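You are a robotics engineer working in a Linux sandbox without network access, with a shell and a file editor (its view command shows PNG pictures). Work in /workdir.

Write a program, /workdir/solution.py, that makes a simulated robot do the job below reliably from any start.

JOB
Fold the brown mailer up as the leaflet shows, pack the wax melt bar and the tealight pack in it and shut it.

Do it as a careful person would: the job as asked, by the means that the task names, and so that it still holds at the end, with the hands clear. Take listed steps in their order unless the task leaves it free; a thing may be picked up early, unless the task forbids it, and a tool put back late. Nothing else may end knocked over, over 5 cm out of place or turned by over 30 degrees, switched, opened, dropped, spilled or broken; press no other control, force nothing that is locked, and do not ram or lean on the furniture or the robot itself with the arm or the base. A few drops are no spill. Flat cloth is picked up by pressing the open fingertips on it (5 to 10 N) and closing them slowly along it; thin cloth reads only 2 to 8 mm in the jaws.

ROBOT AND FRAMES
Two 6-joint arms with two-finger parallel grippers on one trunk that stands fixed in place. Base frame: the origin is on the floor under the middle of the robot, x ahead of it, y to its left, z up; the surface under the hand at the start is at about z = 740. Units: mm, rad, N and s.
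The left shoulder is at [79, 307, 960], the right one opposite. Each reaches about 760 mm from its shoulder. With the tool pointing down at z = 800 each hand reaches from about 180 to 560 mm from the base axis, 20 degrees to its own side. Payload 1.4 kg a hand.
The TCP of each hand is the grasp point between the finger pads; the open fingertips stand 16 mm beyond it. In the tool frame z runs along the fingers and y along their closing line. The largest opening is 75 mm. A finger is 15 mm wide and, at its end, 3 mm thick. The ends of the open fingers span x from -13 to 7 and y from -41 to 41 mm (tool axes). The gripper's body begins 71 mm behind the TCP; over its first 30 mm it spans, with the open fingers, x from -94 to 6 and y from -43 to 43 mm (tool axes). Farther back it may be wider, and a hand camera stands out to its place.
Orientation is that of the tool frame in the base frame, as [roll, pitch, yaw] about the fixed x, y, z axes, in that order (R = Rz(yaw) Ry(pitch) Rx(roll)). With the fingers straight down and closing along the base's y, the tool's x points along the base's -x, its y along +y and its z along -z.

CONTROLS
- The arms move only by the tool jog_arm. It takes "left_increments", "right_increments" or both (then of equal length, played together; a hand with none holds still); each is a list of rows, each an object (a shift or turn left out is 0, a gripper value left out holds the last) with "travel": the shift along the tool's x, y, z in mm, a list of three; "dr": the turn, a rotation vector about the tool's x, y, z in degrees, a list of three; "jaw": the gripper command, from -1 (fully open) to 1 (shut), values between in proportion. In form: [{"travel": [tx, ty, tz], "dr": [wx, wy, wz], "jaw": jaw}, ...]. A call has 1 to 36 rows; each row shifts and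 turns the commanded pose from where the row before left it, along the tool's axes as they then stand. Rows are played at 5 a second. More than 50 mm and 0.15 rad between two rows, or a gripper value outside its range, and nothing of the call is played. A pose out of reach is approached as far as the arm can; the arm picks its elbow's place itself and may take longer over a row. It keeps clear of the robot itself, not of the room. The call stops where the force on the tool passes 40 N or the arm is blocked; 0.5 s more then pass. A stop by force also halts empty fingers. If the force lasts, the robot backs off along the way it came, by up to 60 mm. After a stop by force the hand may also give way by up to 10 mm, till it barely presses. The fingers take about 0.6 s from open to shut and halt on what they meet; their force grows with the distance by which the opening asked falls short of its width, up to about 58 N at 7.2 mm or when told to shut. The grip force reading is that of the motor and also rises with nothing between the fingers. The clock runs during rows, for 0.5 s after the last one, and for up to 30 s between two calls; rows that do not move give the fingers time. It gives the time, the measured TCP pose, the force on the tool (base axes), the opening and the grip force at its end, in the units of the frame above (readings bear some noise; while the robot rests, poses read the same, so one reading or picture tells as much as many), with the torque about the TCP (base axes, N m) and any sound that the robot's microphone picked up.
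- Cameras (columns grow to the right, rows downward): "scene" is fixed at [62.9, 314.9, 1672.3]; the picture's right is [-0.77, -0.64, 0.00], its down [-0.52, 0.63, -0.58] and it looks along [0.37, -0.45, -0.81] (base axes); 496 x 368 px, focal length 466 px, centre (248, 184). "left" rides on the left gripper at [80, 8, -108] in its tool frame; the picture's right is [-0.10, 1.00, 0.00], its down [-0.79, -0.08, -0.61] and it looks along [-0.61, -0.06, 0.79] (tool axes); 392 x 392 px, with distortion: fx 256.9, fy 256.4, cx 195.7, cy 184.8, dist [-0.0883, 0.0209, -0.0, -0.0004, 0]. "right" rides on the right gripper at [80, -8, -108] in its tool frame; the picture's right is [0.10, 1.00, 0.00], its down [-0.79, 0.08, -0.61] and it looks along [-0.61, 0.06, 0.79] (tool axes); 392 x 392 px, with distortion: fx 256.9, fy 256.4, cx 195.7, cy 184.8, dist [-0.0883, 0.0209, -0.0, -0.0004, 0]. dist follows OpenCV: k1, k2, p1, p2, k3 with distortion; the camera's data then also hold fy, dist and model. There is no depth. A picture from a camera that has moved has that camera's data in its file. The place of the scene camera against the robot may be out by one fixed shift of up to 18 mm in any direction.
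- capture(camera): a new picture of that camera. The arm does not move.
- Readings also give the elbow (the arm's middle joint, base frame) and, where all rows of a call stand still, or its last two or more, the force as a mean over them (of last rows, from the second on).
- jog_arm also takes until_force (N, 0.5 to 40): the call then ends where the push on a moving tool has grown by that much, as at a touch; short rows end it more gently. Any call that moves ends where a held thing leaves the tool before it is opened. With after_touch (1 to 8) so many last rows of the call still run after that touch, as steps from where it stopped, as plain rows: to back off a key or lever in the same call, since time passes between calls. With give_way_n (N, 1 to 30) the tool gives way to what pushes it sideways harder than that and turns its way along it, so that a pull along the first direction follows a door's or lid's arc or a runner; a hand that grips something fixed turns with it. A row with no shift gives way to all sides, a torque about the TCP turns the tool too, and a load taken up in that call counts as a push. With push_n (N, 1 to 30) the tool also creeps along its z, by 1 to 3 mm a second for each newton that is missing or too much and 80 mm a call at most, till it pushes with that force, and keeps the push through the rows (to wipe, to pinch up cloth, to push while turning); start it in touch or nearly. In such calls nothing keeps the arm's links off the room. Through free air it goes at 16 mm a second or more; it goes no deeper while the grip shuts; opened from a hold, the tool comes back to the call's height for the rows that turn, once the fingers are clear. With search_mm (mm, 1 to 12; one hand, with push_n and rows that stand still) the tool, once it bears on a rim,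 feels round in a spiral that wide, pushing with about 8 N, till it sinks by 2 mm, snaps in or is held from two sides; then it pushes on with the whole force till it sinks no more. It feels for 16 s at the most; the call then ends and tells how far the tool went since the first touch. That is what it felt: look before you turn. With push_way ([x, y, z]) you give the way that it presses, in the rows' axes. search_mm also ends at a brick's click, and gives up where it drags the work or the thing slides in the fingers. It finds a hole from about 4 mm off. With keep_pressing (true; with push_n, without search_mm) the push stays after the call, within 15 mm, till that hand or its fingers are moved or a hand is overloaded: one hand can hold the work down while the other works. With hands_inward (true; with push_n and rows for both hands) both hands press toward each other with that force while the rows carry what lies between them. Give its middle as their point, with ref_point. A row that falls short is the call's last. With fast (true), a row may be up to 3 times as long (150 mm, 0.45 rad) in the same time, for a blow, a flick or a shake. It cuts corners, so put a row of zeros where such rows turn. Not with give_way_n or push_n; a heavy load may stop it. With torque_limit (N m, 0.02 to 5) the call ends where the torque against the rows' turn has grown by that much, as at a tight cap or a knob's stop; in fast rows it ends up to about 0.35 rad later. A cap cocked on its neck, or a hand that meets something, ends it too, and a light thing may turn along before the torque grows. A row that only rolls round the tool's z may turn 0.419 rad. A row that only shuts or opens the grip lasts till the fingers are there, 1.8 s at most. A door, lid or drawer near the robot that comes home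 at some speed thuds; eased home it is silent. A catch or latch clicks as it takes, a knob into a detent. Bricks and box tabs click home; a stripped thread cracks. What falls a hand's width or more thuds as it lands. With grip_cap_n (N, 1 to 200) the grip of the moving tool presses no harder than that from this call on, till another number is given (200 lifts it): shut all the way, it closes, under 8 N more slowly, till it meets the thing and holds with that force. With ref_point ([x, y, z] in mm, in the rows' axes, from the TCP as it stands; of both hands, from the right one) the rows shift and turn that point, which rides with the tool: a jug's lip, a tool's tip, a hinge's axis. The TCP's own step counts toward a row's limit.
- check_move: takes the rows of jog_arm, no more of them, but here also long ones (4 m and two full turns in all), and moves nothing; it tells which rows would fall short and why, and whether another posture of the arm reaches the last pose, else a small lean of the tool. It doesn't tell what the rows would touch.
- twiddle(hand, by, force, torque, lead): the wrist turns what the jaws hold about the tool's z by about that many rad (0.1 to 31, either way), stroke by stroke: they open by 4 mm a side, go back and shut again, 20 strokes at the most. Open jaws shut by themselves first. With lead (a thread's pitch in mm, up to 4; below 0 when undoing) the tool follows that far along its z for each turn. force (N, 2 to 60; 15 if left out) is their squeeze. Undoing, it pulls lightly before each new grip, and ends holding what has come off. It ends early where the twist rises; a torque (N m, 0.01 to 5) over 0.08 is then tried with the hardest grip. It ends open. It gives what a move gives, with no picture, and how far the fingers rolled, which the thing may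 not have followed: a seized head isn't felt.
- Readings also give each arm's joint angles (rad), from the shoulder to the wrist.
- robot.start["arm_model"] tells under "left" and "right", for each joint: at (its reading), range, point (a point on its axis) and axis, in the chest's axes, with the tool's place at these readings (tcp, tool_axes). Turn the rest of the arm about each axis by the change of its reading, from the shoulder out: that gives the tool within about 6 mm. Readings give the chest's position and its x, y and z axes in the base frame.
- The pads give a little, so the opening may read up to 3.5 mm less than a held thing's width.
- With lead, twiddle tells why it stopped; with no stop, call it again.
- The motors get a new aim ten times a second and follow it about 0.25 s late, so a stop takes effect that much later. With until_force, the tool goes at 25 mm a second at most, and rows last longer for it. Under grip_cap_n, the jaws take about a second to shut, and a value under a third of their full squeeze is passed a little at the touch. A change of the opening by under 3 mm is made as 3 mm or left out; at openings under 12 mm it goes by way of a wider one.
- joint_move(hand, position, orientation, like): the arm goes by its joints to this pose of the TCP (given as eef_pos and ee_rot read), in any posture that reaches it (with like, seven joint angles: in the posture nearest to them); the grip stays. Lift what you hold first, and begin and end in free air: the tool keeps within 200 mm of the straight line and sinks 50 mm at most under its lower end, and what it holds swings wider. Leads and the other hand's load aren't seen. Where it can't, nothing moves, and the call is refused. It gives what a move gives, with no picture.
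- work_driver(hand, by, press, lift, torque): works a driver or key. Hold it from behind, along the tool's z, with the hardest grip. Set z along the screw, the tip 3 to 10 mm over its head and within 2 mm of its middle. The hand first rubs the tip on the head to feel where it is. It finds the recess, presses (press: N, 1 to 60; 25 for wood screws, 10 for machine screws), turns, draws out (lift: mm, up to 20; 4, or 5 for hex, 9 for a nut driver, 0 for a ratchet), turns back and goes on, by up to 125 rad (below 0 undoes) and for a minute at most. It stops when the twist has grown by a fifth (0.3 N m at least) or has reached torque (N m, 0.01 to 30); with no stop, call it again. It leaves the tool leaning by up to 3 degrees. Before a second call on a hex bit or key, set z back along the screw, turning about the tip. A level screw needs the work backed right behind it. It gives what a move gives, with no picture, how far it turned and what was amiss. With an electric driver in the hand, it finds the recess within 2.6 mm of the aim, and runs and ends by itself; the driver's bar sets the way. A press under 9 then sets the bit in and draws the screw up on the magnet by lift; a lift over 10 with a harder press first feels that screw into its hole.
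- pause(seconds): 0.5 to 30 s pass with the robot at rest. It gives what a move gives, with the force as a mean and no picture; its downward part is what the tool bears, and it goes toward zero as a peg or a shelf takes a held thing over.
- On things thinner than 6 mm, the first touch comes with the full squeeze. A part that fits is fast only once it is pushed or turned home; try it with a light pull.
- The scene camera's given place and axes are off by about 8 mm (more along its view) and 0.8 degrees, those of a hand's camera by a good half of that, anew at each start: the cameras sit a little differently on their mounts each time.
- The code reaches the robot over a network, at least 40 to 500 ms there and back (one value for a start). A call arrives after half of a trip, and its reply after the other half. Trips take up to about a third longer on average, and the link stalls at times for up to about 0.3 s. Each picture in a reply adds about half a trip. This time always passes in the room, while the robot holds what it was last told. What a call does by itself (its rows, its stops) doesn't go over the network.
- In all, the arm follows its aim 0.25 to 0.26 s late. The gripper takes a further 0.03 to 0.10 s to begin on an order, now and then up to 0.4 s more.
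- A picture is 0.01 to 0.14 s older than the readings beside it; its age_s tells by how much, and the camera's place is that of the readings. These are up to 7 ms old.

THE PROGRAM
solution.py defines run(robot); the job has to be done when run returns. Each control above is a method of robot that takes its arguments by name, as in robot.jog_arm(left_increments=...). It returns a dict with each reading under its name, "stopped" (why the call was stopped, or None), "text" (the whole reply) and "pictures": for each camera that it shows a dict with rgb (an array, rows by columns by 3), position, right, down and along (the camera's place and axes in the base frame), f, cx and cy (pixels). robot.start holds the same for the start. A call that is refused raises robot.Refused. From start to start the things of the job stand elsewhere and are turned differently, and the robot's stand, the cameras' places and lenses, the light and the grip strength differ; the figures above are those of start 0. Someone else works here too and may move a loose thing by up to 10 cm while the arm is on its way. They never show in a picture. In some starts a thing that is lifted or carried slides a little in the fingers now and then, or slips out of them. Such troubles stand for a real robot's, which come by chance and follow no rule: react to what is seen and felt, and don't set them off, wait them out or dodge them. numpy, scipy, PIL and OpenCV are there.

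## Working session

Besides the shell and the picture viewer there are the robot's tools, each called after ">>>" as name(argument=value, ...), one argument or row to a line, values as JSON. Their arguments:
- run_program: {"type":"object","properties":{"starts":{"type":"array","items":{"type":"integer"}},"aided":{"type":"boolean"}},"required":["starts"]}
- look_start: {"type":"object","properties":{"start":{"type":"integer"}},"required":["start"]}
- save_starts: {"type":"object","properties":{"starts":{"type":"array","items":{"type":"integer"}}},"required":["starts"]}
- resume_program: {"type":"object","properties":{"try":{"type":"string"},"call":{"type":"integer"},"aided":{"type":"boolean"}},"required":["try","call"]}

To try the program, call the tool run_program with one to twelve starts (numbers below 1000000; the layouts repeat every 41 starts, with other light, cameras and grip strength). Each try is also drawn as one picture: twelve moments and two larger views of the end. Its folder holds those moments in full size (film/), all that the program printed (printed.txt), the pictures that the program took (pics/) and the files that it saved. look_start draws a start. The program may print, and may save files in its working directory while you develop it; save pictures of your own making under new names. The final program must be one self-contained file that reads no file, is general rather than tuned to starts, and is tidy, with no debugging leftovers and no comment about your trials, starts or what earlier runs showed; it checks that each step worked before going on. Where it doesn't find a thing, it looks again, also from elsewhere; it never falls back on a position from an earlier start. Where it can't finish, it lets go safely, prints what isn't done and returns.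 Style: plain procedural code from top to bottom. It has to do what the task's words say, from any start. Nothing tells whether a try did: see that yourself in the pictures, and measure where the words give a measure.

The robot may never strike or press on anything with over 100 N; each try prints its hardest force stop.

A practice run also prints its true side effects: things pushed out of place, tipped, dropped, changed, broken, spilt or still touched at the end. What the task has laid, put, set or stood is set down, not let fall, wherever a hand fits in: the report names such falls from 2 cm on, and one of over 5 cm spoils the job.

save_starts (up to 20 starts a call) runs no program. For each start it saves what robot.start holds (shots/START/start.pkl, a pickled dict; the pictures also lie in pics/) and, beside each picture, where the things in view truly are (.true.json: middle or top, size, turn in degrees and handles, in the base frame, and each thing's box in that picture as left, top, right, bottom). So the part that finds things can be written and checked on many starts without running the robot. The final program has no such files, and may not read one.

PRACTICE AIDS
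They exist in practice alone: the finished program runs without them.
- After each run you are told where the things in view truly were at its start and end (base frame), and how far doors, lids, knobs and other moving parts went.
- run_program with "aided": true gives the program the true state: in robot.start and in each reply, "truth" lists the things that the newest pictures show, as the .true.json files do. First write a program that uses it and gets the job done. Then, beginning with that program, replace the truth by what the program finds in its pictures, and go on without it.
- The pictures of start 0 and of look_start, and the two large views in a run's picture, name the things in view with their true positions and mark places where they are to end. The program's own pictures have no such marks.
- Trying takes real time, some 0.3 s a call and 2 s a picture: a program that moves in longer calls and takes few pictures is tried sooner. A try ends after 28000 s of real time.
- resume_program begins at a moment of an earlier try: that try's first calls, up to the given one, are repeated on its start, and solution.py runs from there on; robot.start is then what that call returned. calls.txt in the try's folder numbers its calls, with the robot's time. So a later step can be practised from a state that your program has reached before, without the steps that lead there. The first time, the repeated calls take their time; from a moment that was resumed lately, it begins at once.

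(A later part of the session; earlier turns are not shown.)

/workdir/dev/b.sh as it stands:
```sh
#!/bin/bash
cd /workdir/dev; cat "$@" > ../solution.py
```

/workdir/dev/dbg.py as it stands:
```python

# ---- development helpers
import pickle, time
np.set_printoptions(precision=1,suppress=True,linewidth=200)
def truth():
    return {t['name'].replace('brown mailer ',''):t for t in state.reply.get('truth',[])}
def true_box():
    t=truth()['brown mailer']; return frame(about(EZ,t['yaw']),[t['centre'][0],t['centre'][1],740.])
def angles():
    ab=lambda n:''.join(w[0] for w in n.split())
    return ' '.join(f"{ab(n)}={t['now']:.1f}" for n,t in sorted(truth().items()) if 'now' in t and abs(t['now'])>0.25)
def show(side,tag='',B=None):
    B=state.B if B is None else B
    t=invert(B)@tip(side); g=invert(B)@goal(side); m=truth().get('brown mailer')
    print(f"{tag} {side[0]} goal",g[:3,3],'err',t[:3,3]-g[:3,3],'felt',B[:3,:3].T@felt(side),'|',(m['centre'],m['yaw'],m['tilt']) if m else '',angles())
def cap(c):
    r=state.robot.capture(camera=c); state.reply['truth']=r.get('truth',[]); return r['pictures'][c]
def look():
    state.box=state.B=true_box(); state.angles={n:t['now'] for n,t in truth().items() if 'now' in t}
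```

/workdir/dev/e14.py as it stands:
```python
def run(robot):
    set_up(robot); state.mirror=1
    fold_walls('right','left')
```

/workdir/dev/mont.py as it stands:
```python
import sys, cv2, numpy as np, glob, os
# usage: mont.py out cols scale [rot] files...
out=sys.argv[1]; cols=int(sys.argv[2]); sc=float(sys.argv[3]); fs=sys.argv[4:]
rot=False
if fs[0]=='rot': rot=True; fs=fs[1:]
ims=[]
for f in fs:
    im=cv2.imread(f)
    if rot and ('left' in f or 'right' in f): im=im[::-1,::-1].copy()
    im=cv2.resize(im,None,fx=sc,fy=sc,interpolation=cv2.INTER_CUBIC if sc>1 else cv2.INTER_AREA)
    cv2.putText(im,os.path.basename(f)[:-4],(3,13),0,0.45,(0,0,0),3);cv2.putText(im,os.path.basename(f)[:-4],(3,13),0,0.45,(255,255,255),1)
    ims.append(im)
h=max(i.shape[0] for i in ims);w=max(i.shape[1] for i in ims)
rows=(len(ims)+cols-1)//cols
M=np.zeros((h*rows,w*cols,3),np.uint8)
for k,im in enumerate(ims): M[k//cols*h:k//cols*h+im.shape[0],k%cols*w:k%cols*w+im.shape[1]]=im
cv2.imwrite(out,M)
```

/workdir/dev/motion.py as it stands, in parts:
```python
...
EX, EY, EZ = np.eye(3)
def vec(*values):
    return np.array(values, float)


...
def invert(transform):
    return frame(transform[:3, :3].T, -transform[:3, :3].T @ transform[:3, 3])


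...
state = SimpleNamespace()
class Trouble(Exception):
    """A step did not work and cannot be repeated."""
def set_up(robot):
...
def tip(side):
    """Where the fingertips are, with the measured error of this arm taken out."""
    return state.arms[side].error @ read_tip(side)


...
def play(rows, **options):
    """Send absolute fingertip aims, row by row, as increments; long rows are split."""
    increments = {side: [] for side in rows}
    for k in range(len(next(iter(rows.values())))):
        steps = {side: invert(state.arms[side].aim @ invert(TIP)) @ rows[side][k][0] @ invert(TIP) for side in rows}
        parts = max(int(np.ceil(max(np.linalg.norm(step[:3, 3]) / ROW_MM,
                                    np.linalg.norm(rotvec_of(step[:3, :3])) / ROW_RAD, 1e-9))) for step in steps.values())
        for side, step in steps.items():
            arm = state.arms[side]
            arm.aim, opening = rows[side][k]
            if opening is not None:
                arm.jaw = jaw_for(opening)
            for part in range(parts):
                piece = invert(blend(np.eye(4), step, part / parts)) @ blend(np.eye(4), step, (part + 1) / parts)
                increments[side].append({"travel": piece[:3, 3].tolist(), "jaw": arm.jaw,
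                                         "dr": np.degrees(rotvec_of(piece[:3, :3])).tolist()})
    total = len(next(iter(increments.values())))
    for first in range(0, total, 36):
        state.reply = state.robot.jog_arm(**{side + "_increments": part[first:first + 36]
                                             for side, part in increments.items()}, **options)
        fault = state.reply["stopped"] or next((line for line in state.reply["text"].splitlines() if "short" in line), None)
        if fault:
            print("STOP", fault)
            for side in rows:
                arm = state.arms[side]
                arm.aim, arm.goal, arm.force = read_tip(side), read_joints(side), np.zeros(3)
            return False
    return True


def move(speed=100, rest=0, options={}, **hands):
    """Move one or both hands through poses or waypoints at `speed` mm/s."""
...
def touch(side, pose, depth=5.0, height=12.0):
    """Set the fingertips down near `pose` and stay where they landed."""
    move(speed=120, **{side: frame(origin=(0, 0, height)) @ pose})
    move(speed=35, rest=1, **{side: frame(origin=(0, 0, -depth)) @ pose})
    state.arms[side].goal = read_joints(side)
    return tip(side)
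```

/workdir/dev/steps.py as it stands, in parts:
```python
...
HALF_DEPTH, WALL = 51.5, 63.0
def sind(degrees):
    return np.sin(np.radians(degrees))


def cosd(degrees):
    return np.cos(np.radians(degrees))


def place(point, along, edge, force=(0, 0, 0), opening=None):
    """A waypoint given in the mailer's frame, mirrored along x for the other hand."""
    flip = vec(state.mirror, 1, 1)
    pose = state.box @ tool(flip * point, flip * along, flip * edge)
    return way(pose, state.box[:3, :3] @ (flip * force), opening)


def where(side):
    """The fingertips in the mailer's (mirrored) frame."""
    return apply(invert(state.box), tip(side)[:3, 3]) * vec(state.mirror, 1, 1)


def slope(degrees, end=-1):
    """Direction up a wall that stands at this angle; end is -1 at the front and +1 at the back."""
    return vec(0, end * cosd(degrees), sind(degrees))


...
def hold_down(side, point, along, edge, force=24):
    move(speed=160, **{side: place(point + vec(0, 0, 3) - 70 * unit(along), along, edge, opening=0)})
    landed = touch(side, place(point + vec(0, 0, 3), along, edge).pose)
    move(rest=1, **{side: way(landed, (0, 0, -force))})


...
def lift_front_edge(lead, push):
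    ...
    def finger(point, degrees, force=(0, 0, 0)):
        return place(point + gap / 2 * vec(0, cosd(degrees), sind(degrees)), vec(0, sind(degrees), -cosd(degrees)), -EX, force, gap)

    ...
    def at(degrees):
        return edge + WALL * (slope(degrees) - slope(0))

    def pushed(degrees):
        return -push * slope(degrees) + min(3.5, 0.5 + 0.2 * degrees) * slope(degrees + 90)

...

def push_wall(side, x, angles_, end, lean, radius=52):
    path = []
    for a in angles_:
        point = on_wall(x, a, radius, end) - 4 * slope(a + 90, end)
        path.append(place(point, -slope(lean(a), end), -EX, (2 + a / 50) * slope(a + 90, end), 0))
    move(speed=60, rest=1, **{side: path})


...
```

```bash
cd /workdir/dev; python3 - <<'E'
s=open('steps.py').read()
old=s[s.index("    def pushed(degrees):"):s.index("def push_wall")]
new='''    angle, lift = 0.0, 1.5
    for _ in range(20):
        aim = angle + 5
        move(speed=30, **{lead: finger(at(aim), lean + aim / 2, -push * slope(angle) + lift * slope(angle + 90))})
        arm = where(lead) - gap / 2 * vec(0, cosd(lean + aim / 2), sind(lean + aim / 2)) - (edge - WALL * slope(0))
        angle = np.degrees(np.arctan2(arm[2], -arm[1]))
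        lift += np.clip(0.3 * (aim - angle), -1, 1.2)
        slipped = np.hypot(arm[1], arm[2]) < WALL - 12
        print('%.0f %.0f %.1f %s' % (angle, np.hypot(arm[1], arm[2]), lift, angles()), end='; ')
        if slipped or angle > 33:
            break
    up = at(angle) + vec(0, 0, 25 * slipped)
    move(speed=100, **{lead: [finger(up, lean + 16, lift / 2 * slope(angle + 90)), finger(up + vec(0, -30, 5), lean + 16)]})
    print('set', angles())
    return not slipped


'''
s=s.replace(old,new)
open('steps.py','w').write(s)
s=open('motion.py').read()
s=s.replace('''            print("STOP", fault)
''','''            print("STOP", fault)
            if STRICT: raise Trouble(fault)
''')
open('motion.py','w').write(s)
E
echo "STRICT=True" >> dbg.py; ./b.sh motion.py dbg.py steps.py e14.py
```

```text
(no output)
```

>>> run_program(
  starts=[34],
  aided=true,
)

```text
start 34: the program crashed; ended at 41 s after 25 calls; force stops 0; side effects: none; picture: runs/025_start34/film.png
truly, at the start (base frame, mm): brown mailer middle [362.0, -123.0, 741.0], turned -9.0 degrees; wax melt bar middle [370.0, 265.0, 749.0], turned -115.0 degrees; brown mailer inside top [363.0, -119.0, 743.0], turned -9.0 degrees; tealight pack middle [404.0, -362.0, 749.0], turned -70.0 degrees; brown mailer left lid wing middle [289.0, 55.0, 741.0], turned to 0.0 degrees (shut 90.0, open 0.0); brown mailer left back ear middle [268.0, -26.0, 741.0], turned to 0.0 degrees (shut 90.0, open 0.0); brown mailer lid middle [387.0, 40.0, 741.0], turned to -0.0 degrees (shut 90.0, open 0.0); brown mailer back wall middle [375.0, -41.0, 741.0], turned to -0.0 degrees (shut 90.0, open 0.0); brown mailer left outer wall middle [244.0, -104.0, 741.0], turned to -0.0 degrees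 (shut 90.0, open 0.0); brown mailer left wall top middle [209.0, -99.0, 741.0], turned to -0.0 degrees (shut 90.0, open 0.0); brown mailer tuck flap middle [399.0, 117.0, 741.0], turned to -0.0 degrees (shut 90.0, open 0.0); brown mailer left inner wall middle [176.0, -94.0, 741.0], turned to -0.0 degrees (shut 90.0, open 0.0); brown mailer right lid wing middle [486.0, 24.0, 741.0], turned to 0.0 degrees (shut 90.0, open 0.0); brown mailer left front ear middle [244.0, -187.0, 741.0], turned to -0.0 degrees (shut 90.0, open 0.0); brown mailer right back ear middle [481.0, -59.0, 741.0], turned to 0.0 degrees (shut 90.0, open 0.0); brown mailer front wall middle [350.0, -204.0, 741.0], turned to 0.0 degrees (shut 90.0, open 0.0)
truly, at the end (base frame, mm): brown mailer middle [362.0, -122.0, 742.0], turned -9.0 degrees; wax melt bar middle [370.0, 265.0, 749.0], turned -115.0 degrees; brown mailer inside top [363.0, -118.0, 743.0], turned -9.0 degrees; tealight pack middle [411.0, -359.0, 749.0], turned -73.0 degrees; brown mailer front wall middle [349.0, -203.0, 744.0], turned to 5.0 degrees (shut 90.0, open 0.0); brown mailer right front ear middle [456.0, -219.0, 744.0], turned to 0.0 degrees (shut 90.0, open 0.0); brown mailer back wall middle [375.0, -40.0, 742.0], turned to 0.0 degrees (shut 90.0, open 0.0); brown mailer right back ear middle [481.0, -58.0, 742.0], turned to 0.0 degrees (shut 90.0, open 0.0); brown mailer lid middle [388.0, 41.0, 742.0], turned to -0.0 degrees (shut 90.0, open 0.0); brown mailer right outer wall middle [481.0, -141.0, 742.0], turned to 0.0 degrees (shut 90.0, open 0.0); brown mailer right lid wing middle [487.0, 25.0, 742.0], turned to 0.0 degrees (shut 90.0, open 0.0); brown mailer left back ear middle [269.0, -24.0, 742.0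], turned to 0.0 degrees (shut 90.0, open 0.0); brown mailer right wall top middle [515.0, -146.0, 742.0], turned to -0.0 degrees (shut 90.0, open 0.0); brown mailer left front ear middle [243.0, -185.0, 744.0], turned to -0.0 degrees (shut 90.0, open 0.0); brown mailer left outer wall middle [244.0, -103.0, 742.0], turned to 0.0 degrees (shut 90.0, open 0.0); brown mailer left lid wing middle [289.0, 56.0, 742.0], turned to -0.0 degrees (shut 90.0, open 0.0)
truly, parts that move: brown mailer left lid wing turns from 90 (shut) to 0 (open) degrees: 0 at the start, 0 to 0 on the way, -0 at the end; brown mailer left back ear turns from 90 (shut) to 0 (open) degrees: 0 at the start, 0 to 0 on the way, 0 at the end; brown mailer lid turns from 90 (shut) to 0 (open) degrees: -0 at the start, -0 to -0 on the way, -0 at the end; brown mailer back wall turns from 90 (shut) to 0 (open) degrees: -0 at the start, -0 to -0 on the way, 0 at the end; brown mailer left outer wall turns from 90 (shut) to 0 (open) degrees: -0 at the start, -0 to -0 on the way, 0 at the end; brown mailer left wall top turns from 90 (shut) to 0 (open) degrees: -0 at the start, -0 to -0 on the way, -0 at the end; brown mailer tuck flap turns from 90 (shut) to 0 (open) degrees: -0 at the start, -0 to -0 on the way, -0 at the end; brown mailer left inner wall turns from 90 (shut) to 0 (open) degrees: -0 at the start, -0 to -0 on the way, -0 at the end
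edge [  27.3 -121.8   -0.9] [  27.2 -107.5    0. ]
3 63 2.0 fw=1.9; 6 62 2.7 fw=4.3; 9 63 3.4 fw=7.0; 11 63 4.3 fw=9.2; 14 63 4.8 fw=12.1; 17 63 5.5 fw=14.6; 19 63 6.2 fw=17.4; 22 63 6.8 fw=20.1; 88 53 5.8 fw=3.2; set fw=3.2
pushed fw=5.0
rest fw=5.0
STOP stopped in row 8 (right hand): the arm was blocked (forearm on something outside); the commanded pose is now the measured one
Traceback (most recent call last):
  File "solution.py", line 406, in run
    fold_walls('right','left')
    ~~~~~~~~~~^^^^^^^^^^^^^^^^
  File "solution.py", line 370, in fold_walls
    move(**{lead: [pinch_pose(35, now, 85, opening=26), pinch_pose(35, now, 30)]})
    ~~~~^^^^^^^^^^^^^^^^^^^^^^^^^^^^^^^^^^^^^^^^^^^^^^^^^^^^^^^^^^^^^^^^^^^^^^^^^^
  File "solution.py", line 217, in move
    return play({side: part + [part[-1]] * rest for side, part in rows.items()}, **options)
  File "solution.py", line 194, in play
    if STRICT: raise Trouble(fault)
               ^^^^^^^^^^^^^^^^^^^^
<run_path>.Trouble: stopped in row 8 (right hand): the arm was blocked (forearm on something outside); the commanded pose is now the measured one
```

```bash
cd /workdir/dev; cat > e15.py <<'E'
def flap_edge():
    t=truth(); a=np.radians(np.cumsum([t[n]['now'] for n in ('back wall','lid','tuck flap')])); L=vec(63,99.6,58)
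    return vec(51.5+L@np.cos(a),L@np.sin(a))
def run(robot):
    set_up(robot); state.mirror=1; look(); lead,other='right','left'
    gap=60; lean=10
    def finger(y,z,degrees,force=(0,0,0),gap=gap):
        return place(vec(0,y,z)+gap/2*vec(0,-cosd(degrees),sind(degrees)),vec(0,-sind(degrees),-cosd(degrees)),-EX,force,gap)
    def contact():
        p=invert(state.box)@tip(other); n=p[:3,1]*-np.sign(p[1,1]); return (p[:3,3]-n*gap/2)[1:]
    move(speed=160,**{lead:place(vec(0,-40,90),-slope(56),-EX,opening=0),other:finger(280,60,lean)})
    hold_down(lead,vec(0,-12,0),-slope(56),-EX,20); cap(other)
    for push,top in ((4,24),(4,24),(4,130)):
        move(speed=100,**{other:finger(281,20,lean)})
        touch(other,finger(280,0,lean).pose,depth=4); y,z0=contact()
        move(speed=20,rest=1,**{other:[finger(y,z0,lean,(0,-f,-3)) for f in np.linspace(0,8,5)]}); c=contact()
        move(speed=20,rest=1,**{other:finger(c[0],z0,lean,(0,-push,-2))}); y0=contact()[0]; print('--',y,z0,c,contact())
        for z in list(range(6,25,6))+list(range(36,top+1,12)):
            a=np.degrees(np.arcsin(z/200))
            move(speed=40,**{other:finger(y0-200*(1-cosd(a)),z0+z,lean+a,-push*slope(a,1)+(0.5+z/60)*slope(a+90,1))})
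            q=contact(); e=flap_edge(); print(z,q,q-e,end='; ')
            if q[1]-e[1]>6: break
        print(angles())
        move(speed=150,**{other:finger(q[0]+22,q[1]+3,lean+a)})
        for k in range(3): print(state.reply['time_s'],flap_edge(),end=' '); state.reply=robot.pause(seconds=0.5)
        print(angles())
E
./b.sh motion.py dbg.py steps.py e15.py
```

```text
(no output)
```

>>> run_program(
  starts=[34],
  aided=true,
)

```text
start 34: the program ran to its end; ended at 68 s after 49 calls; force stops 0; side effects: order box is still touched; picture: runs/026_start34/film.png
truly, at the start (base frame, mm): brown mailer middle [362.0, -123.0, 741.0], turned -9.0 degrees; wax melt bar middle [370.0, 265.0, 749.0], turned -115.0 degrees; brown mailer inside top [363.0, -119.0, 743.0], turned -9.0 degrees; tealight pack middle [404.0, -362.0, 749.0], turned -70.0 degrees; brown mailer left lid wing middle [289.0, 55.0, 741.0], turned to 0.0 degrees (shut 90.0, open 0.0); brown mailer left back ear middle [268.0, -26.0, 741.0], turned to 0.0 degrees (shut 90.0, open 0.0); brown mailer lid middle [387.0, 40.0, 741.0], turned to -0.0 degrees (shut 90.0, open 0.0); brown mailer back wall middle [375.0, -41.0, 741.0], turned to -0.0 degrees (shut 90.0, open 0.0); brown mailer left outer wall middle [244.0, -104.0, 741.0], turned to -0.0 degrees (shut 90.0, open 0.0); brown mailer left wall top middle [209.0, -99.0, 741.0], turned to -0.0 degrees (shut 90.0, open 0.0); brown mailer tuck flap middle [399.0, 117.0, 741.0], turned to -0.0 degrees (shut 90.0, open 0.0); brown mailer left inner wall middle [176.0, -94.0, 741.0], turned to -0.0 degrees (shut 90.0, open 0.0); brown mailer right lid wing middle [486.0, 24.0, 741.0], turned to 0.0 degrees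 (shut 90.0, open 0.0); brown mailer left front ear middle [244.0, -187.0, 741.0], turned to -0.0 degrees (shut 90.0, open 0.0); brown mailer right back ear middle [481.0, -59.0, 741.0], turned to 0.0 degrees (shut 90.0, open 0.0); brown mailer front wall middle [350.0, -204.0, 741.0], turned to 0.0 degrees (shut 90.0, open 0.0)
truly, at the end (base frame, mm): brown mailer middle [362.0, -123.0, 741.0], turned -9.0 degrees; wax melt bar middle [370.0, 265.0, 749.0], turned -115.0 degrees; brown mailer inside top [363.0, -119.0, 743.0], turned -9.0 degrees; tealight pack middle [404.0, -362.0, 749.0], turned -70.0 degrees; brown mailer front wall middle [350.0, -204.0, 742.0], turned to 0.0 degrees (shut 90.0, open 0.0); brown mailer tuck flap middle [399.0, 117.0, 743.0], turned to 0.6 degrees (shut 90.0, open 0.0); brown mailer back wall middle [375.0, -40.0, 741.0], turned to -0.0 degrees (shut 90.0, open 0.0); brown mailer right outer wall middle [481.0, -141.0, 741.0], turned to 0.0 degrees (shut 90.0, open 0.0); brown mailer right front ear middle [456.0, -219.0, 742.0], turned to 0.0 degrees (shut 90.0, open 0.0); brown mailer left outer wall middle [244.0, -104.0, 741.0], turned to 0.0 degrees (shut 90.0, open 0.0); brown mailer left front ear middle [244.0, -187.0, 742.0], turned to 0.0 degrees (shut 90.0, open 0.0); brown mailer lid middle [387.0, 40.0, 742.0], turned to 0.6 degrees (shut 90.0, open 0.0); brown mailer right back ear middle [481.0, -58.0, 742.0], turned to 0.0 degrees (shut 90.0, open 0.0); brown mailer left back ear middle [268.0, -26.0, 742.0], turned to 0.0 degrees (shut 90.0, open 0.0); brown mailer right wall top middle [515.0, -146.0, 742.0], turned to -0.0 degrees (shut 90.0, open 0.0); brown mailer left wall top middle [209.0, -99.0,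 742.0], turned to -0.0 degrees (shut 90.0, open 0.0)
truly, parts that move: brown mailer left lid wing turns from 90 (shut) to 0 (open) degrees: 0 at the start, 0 to 0 on the way, -0 at the end; brown mailer left back ear turns from 90 (shut) to 0 (open) degrees: 0 at the start, 0 to 0 on the way, 0 at the end; brown mailer lid turns from 90 (shut) to 0 (open) degrees: -0 at the start, -0 to 8.3 on the way, 0.6 at the end; brown mailer back wall turns from 90 (shut) to 0 (open) degrees: -0 at the start, -0 to 7.5 on the way, -0 at the end; brown mailer left outer wall turns from 90 (shut) to 0 (open) degrees: -0 at the start, -0 to -0 on the way, 0 at the end; brown mailer left wall top turns from 90 (shut) to 0 (open) degrees: -0 at the start, -0 to -0 on the way, -0 at the end; brown mailer tuck flap turns from 90 (shut) to 0 (open) degrees: -0 at the start, -0 to 3 on the way, 0.6 at the end; brown mailer left inner wall turns from 90 (shut) to 0 (open) degrees: -0 at the start, -0 to -0 on the way, -0 at the end
-- 277.9246412747779 -1.1542867547638425 [274.2  -1.1] [264.3  -0.3]
6 [263.    3.3] [-9.1  0.7]; 12 [264.    6.9] [-8.1  1. ]; 18 [263.5  12.5] [-8.2  0.6]; 24 [263.6  18.4] [-7.7  0.7]; bw=2.6 l=2.7 tf=0.3
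22.9 [272.1   0.3] 24.3 [272.1   0.3] 25.7 [272.1   0.3] tf=0.3
-- 278.9202956827802 -0.9792619851622009 [263.5  -0.3] [263.   -0.4]
6 [263.4   1.4] [-8.7  0.8]; 12 [263.7   8. ] [-8.2  0.7]; 18 [263.7  12.1] [-8.1  0.8]; 24 [263.3  19.4] [-7.9  0.3]; bw=2.8 l=2.9 tf=0.4
40.6 [272.1   0.4] 42.0 [272.1   0.4] 43.3 [272.1   0.4] tf=0.4
-- 278.29014725431057 -1.1867340177822783 [263.2  -0.3] [263.1  -0.5]
6 [263.8   0.9] [-8.3  0.5]; 12 [264.    6.7] [-8.   0.6]; 18 [263.9  12.6] [-7.9  0.7]; 24 [263.2  18.7] [-8.   0.3]; 36 [262.1  31.8] [-7.6  0.5]; 48 [260.2  43. ] [-7.3  0.6]; 60 [257.7  54.6] [-7.   0.6]; 72 [238.2  75.7] [-33.9  73.4]; l=0.6 tf=0.6
63.6 [272.1   2.3] 65.0 [272.1   2.3] 66.3 [272.1   2.3] l=0.6 tf=0.6
```

```bash
cd /workdir; ls; ls dev runs; cat dev/motion.py
```

```text
dev
pics
runs
shots
solution.py
start0
v
dev:
b.sh
dbg.py
e1.py
e10.py
e11.py
e12.py
e13.py
e14.py
e15.py
e2.py
e3.py
e4.py
e5.py
e6.py
e7.py
e8.py
e9.py
kin.py
last.sh
lib0.py
mont.py
motion.py
plot.py
steps.py
t1.py
t2.py
t3.py
t4.py
t5.py
vis0.py

runs:
002_start1
004_start0
005_start0
006_start20
006_start9
007_start35
008_start9
009_start35
010_start35
011_start35
012_start35
013_start35
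014_start35
015_start9
016_start9
017_start9
018_start9
019_start35
020_start35
021_start35
022_start35
023_start34
024_start34
025_start34
026_start34
import numpy as np
import cv2
from types import SimpleNamespace
from scipy.spatial.transform import Rotation

# ---------------------------------------------------------------- geometry

SIDES = ("left", "right")
TABLE_Z = 740.0
EX, EY, EZ = np.eye(3)


def vec(*values):
    return np.array(values, float)


def unit(v):
    v = np.asarray(v, float)
    return v / np.linalg.norm(v)


def turn(rotvec):
    return cv2.Rodrigues(np.asarray(rotvec, float))[0]


def rotvec_of(matrix):
    return Rotation.from_matrix(matrix).as_rotvec()


def about(axis, degrees):
    return turn(unit(axis) * np.radians(degrees))


def frame(rotation=np.eye(3), origin=(0, 0, 0)):
    result = np.eye(4)
    result[:3, :3], result[:3, 3] = rotation, origin
    return result


def apply(transform, points):
    return np.asarray(points, float) @ transform[:3, :3].T + transform[:3, 3]


def invert(transform):
    return frame(transform[:3, :3].T, -transform[:3, :3].T @ transform[:3, 3])


def blend(a, b, share):
    rotation = a[:3, :3] @ turn(share * rotvec_of(a[:3, :3].T @ b[:3, :3]))
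    return frame(rotation, a[:3, 3] + share * (b[:3, 3] - a[:3, 3]))


def tool(point, along, edge):
    """Fingertip pose: fingers pointing `along`, their straight edge facing `edge`."""
    z = unit(along)
    x = unit(edge - z * (z @ edge))
    return frame(np.stack([x, np.cross(z, x), z], 1), point)


# ---------------------------------------------------------------- arms

JOINTS = [0, 1, 3, 4, 5, 6]
TIP = frame(origin=(0, 0, 16))
STIFFNESS = vec(80, 80, 80, 10, 10, 10)
LAG = np.radians([0.45, 0.95, 0.87, 0.85, 0.75, 0.65])
SAG = np.radians([0.0, -0.12, -0.05, -0.15, 0.0, 0.0])
ROW_MM, ROW_RAD = 46.0, 0.14

state = SimpleNamespace()


class Trouble(Exception):
    """A step did not work and cannot be repeated."""


def set_up(robot):
    state.robot, state.reply, state.arms = robot, robot.start, {}
    chest = vec(*robot.start["chest position"])
    for side in SIDES:
        model = robot.start["arm_model"][side]
        home = frame(Rotation.from_matrix(np.array(model["tool_axes"]).T).as_matrix(), model["tcp"] + chest)
        arm = SimpleNamespace(
            at=np.array(model["at"])[JOINTS], limits=np.array(model["range"])[JOINTS],
            points=np.array(model["point"])[JOINTS] + chest,
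            axes=np.array([unit(model["axis"][j]) for j in JOINTS]), home=home @ TIP,
            jaw=-1.0, error=np.eye(4), lean=np.zeros(6))
        state.arms[side] = arm
        arm.aim = read_tip(side)
        arm.goal = read_joints(side)


def forward(side, q):
    """Fingertip pose, Jacobian and joint places at the joint angles q."""
    arm = state.arms[side]
    rotation, shift = np.eye(3), np.zeros(3)
    points, axes = np.empty((6, 3)), np.empty((6, 3))
    for j in range(6):
        points[j], axes[j] = rotation @ arm.points[j] + shift, rotation @ arm.axes[j]
        rotation = rotation @ turn(arm.axes[j] * (q[j] - arm.at[j]))
        shift = points[j] - rotation @ arm.points[j]
    pose = frame(rotation, shift) @ arm.home
    return pose, np.vstack([np.cross(axes, pose[:3, 3] - points).T, axes.T]), points


def inverse(side, pose, q, margin=0.035):
    """Joint angles for a fingertip pose; where it is out of reach the lean gives way, not the place."""
    low, high = state.arms[side].limits.T + [[margin], [-margin]]
    low = np.maximum(low, [-9, -9, 0.42, -9, -9, -9])
    weight = vec(1, 1, 1, 25, 25, 25)
    q = np.clip(q, low, high)
    for _ in range(60):
        now, jacobian, _ = forward(side, q)
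        miss = np.r_[pose[:3, 3] - now[:3, 3], cv2.Rodrigues(pose[:3, :3] @ now[:3, :3].T)[0].ravel()]
        jacobian = jacobian * weight[:, None]
        for _ in range(3):
            step = np.linalg.solve(jacobian.T @ jacobian + 2.0 * np.eye(6), jacobian.T @ (miss * weight))
            stuck = ((q <= low) & (step < 0)) | ((q >= high) & (step > 0))
            if not stuck.any():
                break
            jacobian[:, stuck] = 0
        q = np.clip(q + step * min(1.0, 0.3 / (np.abs(step).max() + 1e-9)), low, high)
        if np.abs(step).max() < 1e-4:
            break
    return q, np.linalg.norm(miss[:3]), np.degrees(np.linalg.norm(miss[3:]))


def read_tip(side):
    rotation = Rotation.from_euler("xyz", state.reply[side + "_ee_rot"]).as_matrix()
    return frame(rotation, state.reply[side + "_eef_pos"]) @ TIP


def read_joints(side):
    return inverse(side, read_tip(side), np.array(state.reply[side + "_joint angles"])[JOINTS], -0.05)[0]


def tip(side):
    """Where the fingertips are, with the measured error of this arm taken out."""
    return state.arms[side].error @ read_tip(side)


def goal(side):
    return state.arms[side].error @ forward(side, state.arms[side].goal)[0]


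def jaw_for(opening):
    return float(np.clip(1 - opening / 37.5, -1, 1))


def way(pose, force=(0, 0, 0), opening=None):
    return SimpleNamespace(pose=pose, force=np.asarray(force, float), opening=opening)


def plan_rows(side, ways, counts):
    """Rows that lead through the waypoints; each joint is led by its friction and by the wanted force."""
    arm = state.arms[side]
    rows, q, start, force = [], arm.goal, goal(side), getattr(arm, "force", np.zeros(3))
    undo = invert(arm.error)
    for point, count in zip(ways, counts):
        for k in range(1, count + 1):
            new, _, _ = inverse(side, undo @ blend(start, point.pose, k / count), q)
            arm.lean = np.clip(arm.lean + (new - q) / np.radians(0.12), -1, 1)
            q = new
            torque = forward(side, q)[1][:3].T @ (force + (point.force - force) * k / count) / 1000
            order = np.clip(q + LAG * arm.lean + SAG + torque / STIFFNESS, *(arm.limits.T + [[0.005], [-0.005]]))
            rows.append((forward(side, order)[0], point.opening))
        start, force = point.pose, point.force
    arm.goal, arm.force = q, force
    return rows


def play(rows, **options):
    """Send absolute fingertip aims, row by row, as increments; long rows are split."""
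    increments = {side: [] for side in rows}
    for k in range(len(next(iter(rows.values())))):
        steps = {side: invert(state.arms[side].aim @ invert(TIP)) @ rows[side][k][0] @ invert(TIP) for side in rows}
        parts = max(int(np.ceil(max(np.linalg.norm(step[:3, 3]) / ROW_MM,
                                    np.linalg.norm(rotvec_of(step[:3, :3])) / ROW_RAD, 1e-9))) for step in steps.values())
        for side, step in steps.items():
            arm = state.arms[side]
            arm.aim, opening = rows[side][k]
            if opening is not None:
                arm.jaw = jaw_for(opening)
            for part in range(parts):
                piece = invert(blend(np.eye(4), step, part / parts)) @ blend(np.eye(4), step, (part + 1) / parts)
                increments[side].append({"travel": piece[:3, 3].tolist(), "jaw": arm.jaw,
                                         "dr": np.degrees(rotvec_of(piece[:3, :3])).tolist()})
    total = len(next(iter(increments.values())))
    for first in range(0, total, 36):
        state.reply = state.robot.jog_arm(**{side + "_increments": part[first:first + 36]
                                             for side, part in increments.items()}, **options)
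        fault = state.reply["stopped"] or next((line for line in state.reply["text"].splitlines() if "short" in line), None)
        if fault:
            print("STOP", fault)
            if STRICT: raise Trouble(fault)
            for side in rows:
                arm = state.arms[side]
                arm.aim, arm.goal, arm.force = read_tip(side), read_joints(side), np.zeros(3)
            return False
    return True


def move(speed=100, rest=0, options={}, **hands):
    """Move one or both hands through poses or waypoints at `speed` mm/s."""
    paths = {}
    for side, path in hands.items():
        path = path if isinstance(path, list) else [path]
        paths[side] = [way(point) if isinstance(point, np.ndarray) else point for point in path]
    length = max(len(path) for path in paths.values())
    counts = np.ones(length, int)
    for side, path in paths.items():
        path += [path[-1]] * (length - len(path))
        poses = [goal(side)] + [point.pose for point in path]
        for k, (a, b) in enumerate(zip(poses, poses[1:])):
            span = max(np.linalg.norm(b[:3, 3] - a[:3, 3]), 200 * np.linalg.norm(rotvec_of(a[:3, :3].T @ b[:3, :3])))
            counts[k] = max(counts[k], int(np.ceil(span / (speed / 5) - 0.2)))
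    rows = {side: plan_rows(side, path, counts) for side, path in paths.items()}
    return play({side: part + [part[-1]] * rest for side, part in rows.items()}, **options)


def felt(side):
    """Force of the fingertips on the work, from the give of the joints."""
    arm = state.arms[side]
    q = read_joints(side)
    order = inverse(side, arm.aim, q, -0.05)[0]
    torque = STIFFNESS * (order - q - SAG)
    doubt = STIFFNESS * LAG
    jacobian = forward(side, q)[1][:3].T / 1000
    return np.linalg.lstsq(jacobian / doubt[:, None], torque / doubt, rcond=None)[0]


def touch(side, pose, depth=5.0, height=12.0):
    """Set the fingertips down near `pose` and stay where they landed."""
    move(speed=120, **{side: frame(origin=(0, 0, height)) @ pose})
    move(speed=35, rest=1, **{side: frame(origin=(0, 0, -depth)) @ pose})
    state.arms[side].goal = read_joints(side)
    return tip(side)
```

```bash
cd /workdir/dev; cat steps.py dbg.py e15.py; cat b.sh last.sh
```

```text
# ---------------------------------------------------------------- the mailer's own frame

HALF_DEPTH, WALL = 51.5, 63.0


def sind(degrees):
    return np.sin(np.radians(degrees))


def cosd(degrees):
    return np.cos(np.radians(degrees))


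def place(point, along, edge, force=(0, 0, 0), opening=None):
    """A waypoint given in the mailer's frame, mirrored along x for the other hand."""
    flip = vec(state.mirror, 1, 1)
    pose = state.box @ tool(flip * point, flip * along, flip * edge)
    return way(pose, state.box[:3, :3] @ (flip * force), opening)


def where(side):
    """The fingertips in the mailer's (mirrored) frame."""
    return apply(invert(state.box), tip(side)[:3, 3]) * vec(state.mirror, 1, 1)


def slope(degrees, end=-1):
    """Direction up a wall that stands at this angle; end is -1 at the front and +1 at the back."""
    return vec(0, end * cosd(degrees), sind(degrees))


def on_wall(x, degrees, radius, end=-1):
    return vec(x, end * HALF_DEPTH, 1.5) + radius * slope(degrees, end)


def hold_down(side, point, along, edge, force=24):
    move(speed=160, **{side: place(point + vec(0, 0, 3) - 70 * unit(along), along, edge, opening=0)})
    landed = touch(side, place(point + vec(0, 0, 3), along, edge).pose)
    move(rest=1, **{side: way(landed, (0, 0, -force))})


def back_off(side, distance, opening=None):
    """Let the push die away, then draw the hand back along its fingers."""
    pose = goal(side)
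    move(speed=140, **{side: [way(pose, opening=opening), way(pose, opening=opening), pose @ frame(origin=(0, 0, -distance))]})


def lift_front_edge(lead, push):
    x, gap, lean = 28, 60, 9

    def finger(point, degrees, force=(0, 0, 0)):
        return place(point + gap / 2 * vec(0, cosd(degrees), sind(degrees)), vec(0, sind(degrees), -cosd(degrees)), -EX, force, gap)

    def contact():
        return where(lead) - gap / 2 * vec(0, cosd(lean), sind(lean))

    start = vec(x, -HALF_DEPTH - WALL - 7, 0)
    move(speed=160, **{lead: finger(start + 30 * EZ, lean)})
    touch(lead, finger(start, lean).pose, depth=4)
    start = contact()
    move(speed=20, rest=1, **{lead: [finger(start, lean, (0, f, -4)) for f in np.linspace(0, 10, 6)]})
    edge = vec(x, contact()[1], start[2])
    move(speed=20, rest=1, **{lead: finger(edge, lean, (0, push - 2, -2))})
    edge = vec(x, contact()[1], start[2])
    print('edge', start, contact())

    def at(degrees):
        return edge + WALL * (slope(degrees) - slope(0))

    angle, lift = 0.0, 1.5
    for _ in range(20):
        aim = angle + 5
        move(speed=30, **{lead: finger(at(aim), lean + aim / 2, -push * slope(angle) + lift * slope(angle + 90))})
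        arm = where(lead) - gap / 2 * vec(0, cosd(lean + aim / 2), sind(lean + aim / 2)) - (edge - WALL * slope(0))
        angle = np.degrees(np.arctan2(arm[2], -arm[1]))
        lift += np.clip(0.3 * (aim - angle), -1, 1.2)
        slipped = np.hypot(arm[1], arm[2]) < WALL - 12
        print('%.0f %.0f %.1f %s' % (angle, np.hypot(arm[1], arm[2]), lift, angles()), end='; ')
        if slipped or angle > 33:
            break
    up = at(angle) + vec(0, 0, 25 * slipped)
    move(speed=100, **{lead: [finger(up, lean + 16, lift / 2 * slope(angle + 90)), finger(up + vec(0, -30, 5), lean + 16)]})
    print('set', angles())
    return not slipped


def push_wall(side, x, angles_, end, lean, radius=52):
    path = []
    for a in angles_:
        point = on_wall(x, a, radius, end) - 4 * slope(a + 90, end)
        path.append(place(point, -slope(lean(a), end), -EX, (2 + a / 50) * slope(a + 90, end), 0))
    move(speed=60, rest=1, **{side: path})


def pinch_pose(x, degrees, radius, force=(0, 0, 0), opening=None, lift=0):
    return place(on_wall(x, degrees, radius) + lift * EZ, -slope(degrees), -EX, force, opening)


def fold_walls(lead, other):
    look()
    move(speed=160, **{lead: place(vec(28, -130, 90), vec(0, .2, -1), -EX, opening=60), other: place(vec(28, 50, 90), vec(0, -.35, -1), -EX, opening=0)})
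    hold_down(other, vec(28, 25, 0), vec(0, -0.35, -1), -EX, 26)
    for push in (13, 15, 17):
        if lift_front_edge(lead, push):
            break
    look()
    move(**{lead: [place(vec(28, -135, 30), -slope(42), -EX, opening=0), place(vec(28, -126, 4), -slope(42), -EX), place(vec(28, -108, 4), -slope(42), -EX)]})
    push_wall(lead, 28, range(15, 65, 12), -1, lambda a: 42)
    print('pushed', angles())
    move(**{lead: place(on_wall(28, 30, 52) + vec(0, -40, 0), -slope(42), -EX)})
    back_off(other, 90)
    look()
    now = state.angles['front wall']; print('rest', angles())
    move(**{lead: [pinch_pose(35, now, 85, opening=26), pinch_pose(35, now, 30)]})
    move(rest=3, options=dict(grip_cap_n=200), **{lead: pinch_pose(35, now, 30, opening=0)})
    print('pinch', state.reply[lead + '_opening'], state.reply[lead + '_finger_force'], angles())
    move(speed=50, **{lead: pinch_pose(35, now - 10, 30, lift=25),
                      other: place(vec(0, 300, 90), -slope(34, 1), -EX, opening=70)})
    cap(other); t = truth(); print('tilted', angles(), t.get('brown mailer'), t.get('tuck flap'))
    under = lambda y, z, gap: place(vec(0, y, z) + gap / 2 * slope(124, 1), -slope(34, 1), -EX, opening=gap)
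    move(speed=80, **{other: [under(295, 6, 70), under(240, 6, 70)]})
    move(speed=60, rest=2, **{other: [under(240, 20, 30), under(240, 35, 0)]})
    print('flap', state.reply[other + '_opening'], angles()); cap(other); cap('scene')
    move(speed=50, **{lead: pinch_pose(35, now - 6, 30)})
    back_off(lead, 65, opening=26)
    move(**{lead: place(vec(25, -90, 90), -slope(56), -EX, opening=0)})
    hold_down(lead, vec(25, -12, 0), -slope(56), -EX)
    print('held', angles()); look()
    path = []
    for a in range(15, 80, 10):
        point = on_wall(0, a, WALL, 1) + 99.6 * slope(a + 10, 1) + 26 * slope(a + 12, 1)
        path.append(place(point, -slope(max(34, a + 12), 1), -EX, 1.0 * slope(a + 100, 1)))
    move(speed=80, **{other: path}); print('raised', angles())
    move(speed=80, **{other: path[-3]}); back_off(other, 60, opening=30); print('rest', angles()); look()
    now = state.angles['back wall']
    move(speed=160, **{other: [place(vec(-15, 260, 200), -slope(45, 1), -EX, opening=0), place(vec(-15, 230, 85), -slope(15, 1), -EX), place(on_wall(-15, now, 52, 1) + vec(0, 20, 5), -slope(15, 1), -EX)]})
    push_wall(other, -15, np.linspace(now, 120, 7), 1, lambda a: max(15, a - 75))
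    print('pushed', angles()); cap('scene')
    move(**{other: place(vec(-15, 100, 70), -slope(30, 1), -EX)})
    back_off(lead, 110); look(); print('rest', angles())
    now = state.angles['front wall']
    move(**{lead: [pinch_pose(35, now, 85, opening=26), pinch_pose(35, now, 25)]})
    move(rest=3, **{lead: pinch_pose(35, now, 25, opening=0)})
    for a in (60, 80, 100, 110, 120):
        move(speed=60, rest=1, **{lead: pinch_pose(35, a, 25, (0, 0, -7))}); print(a, angles(), truth()['brown mailer']['tilt'], state.reply[lead + '_opening'])
    cap('scene')
    move(speed=60, **{lead: pinch_pose(35, 92, 25)}); back_off(lead, 60, opening=26); cap(lead); print('end', angles())

# ---- development helpers
import pickle, time
np.set_printoptions(precision=1,suppress=True,linewidth=200)
def truth():
    return {t['name'].replace('brown mailer ',''):t for t in state.reply.get('truth',[])}
def true_box():
    t=truth()['brown mailer']; return frame(about(EZ,t['yaw']),[t['centre'][0],t['centre'][1],740.])
def angles():
    ab=lambda n:''.join(w[0] for w in n.split())
    return ' '.join(f"{ab(n)}={t['now']:.1f}" for n,t in sorted(truth().items()) if 'now' in t and abs(t['now'])>0.25)
def show(side,tag='',B=None):
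    B=state.B if B is None else B
    t=invert(B)@tip(side); g=invert(B)@goal(side); m=truth().get('brown mailer')
    print(f"{tag} {side[0]} goal",g[:3,3],'err',t[:3,3]-g[:3,3],'felt',B[:3,:3].T@felt(side),'|',(m['centre'],m['yaw'],m['tilt']) if m else '',angles())
def cap(c):
    r=state.robot.capture(camera=c); state.reply['truth']=r.get('truth',[]); return r['pictures'][c]
def look():
    state.box=state.B=true_box(); state.angles={n:t['now'] for n,t in truth().items() if 'now' in t}
STRICT=True
def flap_edge():
    t=truth(); a=np.radians(np.cumsum([t[n]['now'] for n in ('back wall','lid','tuck flap')])); L=vec(63,99.6,58)
    return vec(51.5+L@np.cos(a),L@np.sin(a))
def run(robot):
    set_up(robot); state.mirror=1; look(); lead,other='right','left'
    gap=60; lean=10
    def finger(y,z,degrees,force=(0,0,0),gap=gap):
        return place(vec(0,y,z)+gap/2*vec(0,-cosd(degrees),sind(degrees)),vec(0,-sind(degrees),-cosd(degrees)),-EX,force,gap)
    def contact():
        p=invert(state.box)@tip(other); n=p[:3,1]*-np.sign(p[1,1]); return (p[:3,3]-n*gap/2)[1:]
    move(speed=160,**{lead:place(vec(0,-40,90),-slope(56),-EX,opening=0),other:finger(280,60,lean)})
    hold_down(lead,vec(0,-12,0),-slope(56),-EX,20); cap(other)
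    for push,top in ((4,24),(4,24),(4,130)):
        move(speed=100,**{other:finger(281,20,lean)})
        touch(other,finger(280,0,lean).pose,depth=4); y,z0=contact()
        move(speed=20,rest=1,**{other:[finger(y,z0,lean,(0,-f,-3)) for f in np.linspace(0,8,5)]}); c=contact()
        move(speed=20,rest=1,**{other:finger(c[0],z0,lean,(0,-push,-2))}); y0=contact()[0]; print('--',y,z0,c,contact())
        for z in list(range(6,25,6))+list(range(36,top+1,12)):
            a=np.degrees(np.arcsin(z/200))
            move(speed=40,**{other:finger(y0-200*(1-cosd(a)),z0+z,lean+a,-push*slope(a,1)+(0.5+z/60)*slope(a+90,1))})
            q=contact(); e=flap_edge(); print(z,q,q-e,end='; ')
            if q[1]-e[1]>6: break
        print(angles())
        move(speed=150,**{other:finger(q[0]+22,q[1]+3,lean+a)})
        for k in range(3): print(state.reply['time_s'],flap_edge(),end=' '); state.reply=robot.pause(seconds=0.5)
        print(angles())
#!/bin/bash
cd /workdir/dev; cat "$@" > ../solution.py
#!/bin/bash
# usage: last.sh [cols] [scale] [n-th last]
cd /workdir/dev; R=$(ls -d ../runs/*/ | tail -${3:-1} | head -1); P=$R/pics
python3 mont.py ../v/m.png ${1:-4} ${2:-1} rot $(ls $P/*.png | grep -v /000_)
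```

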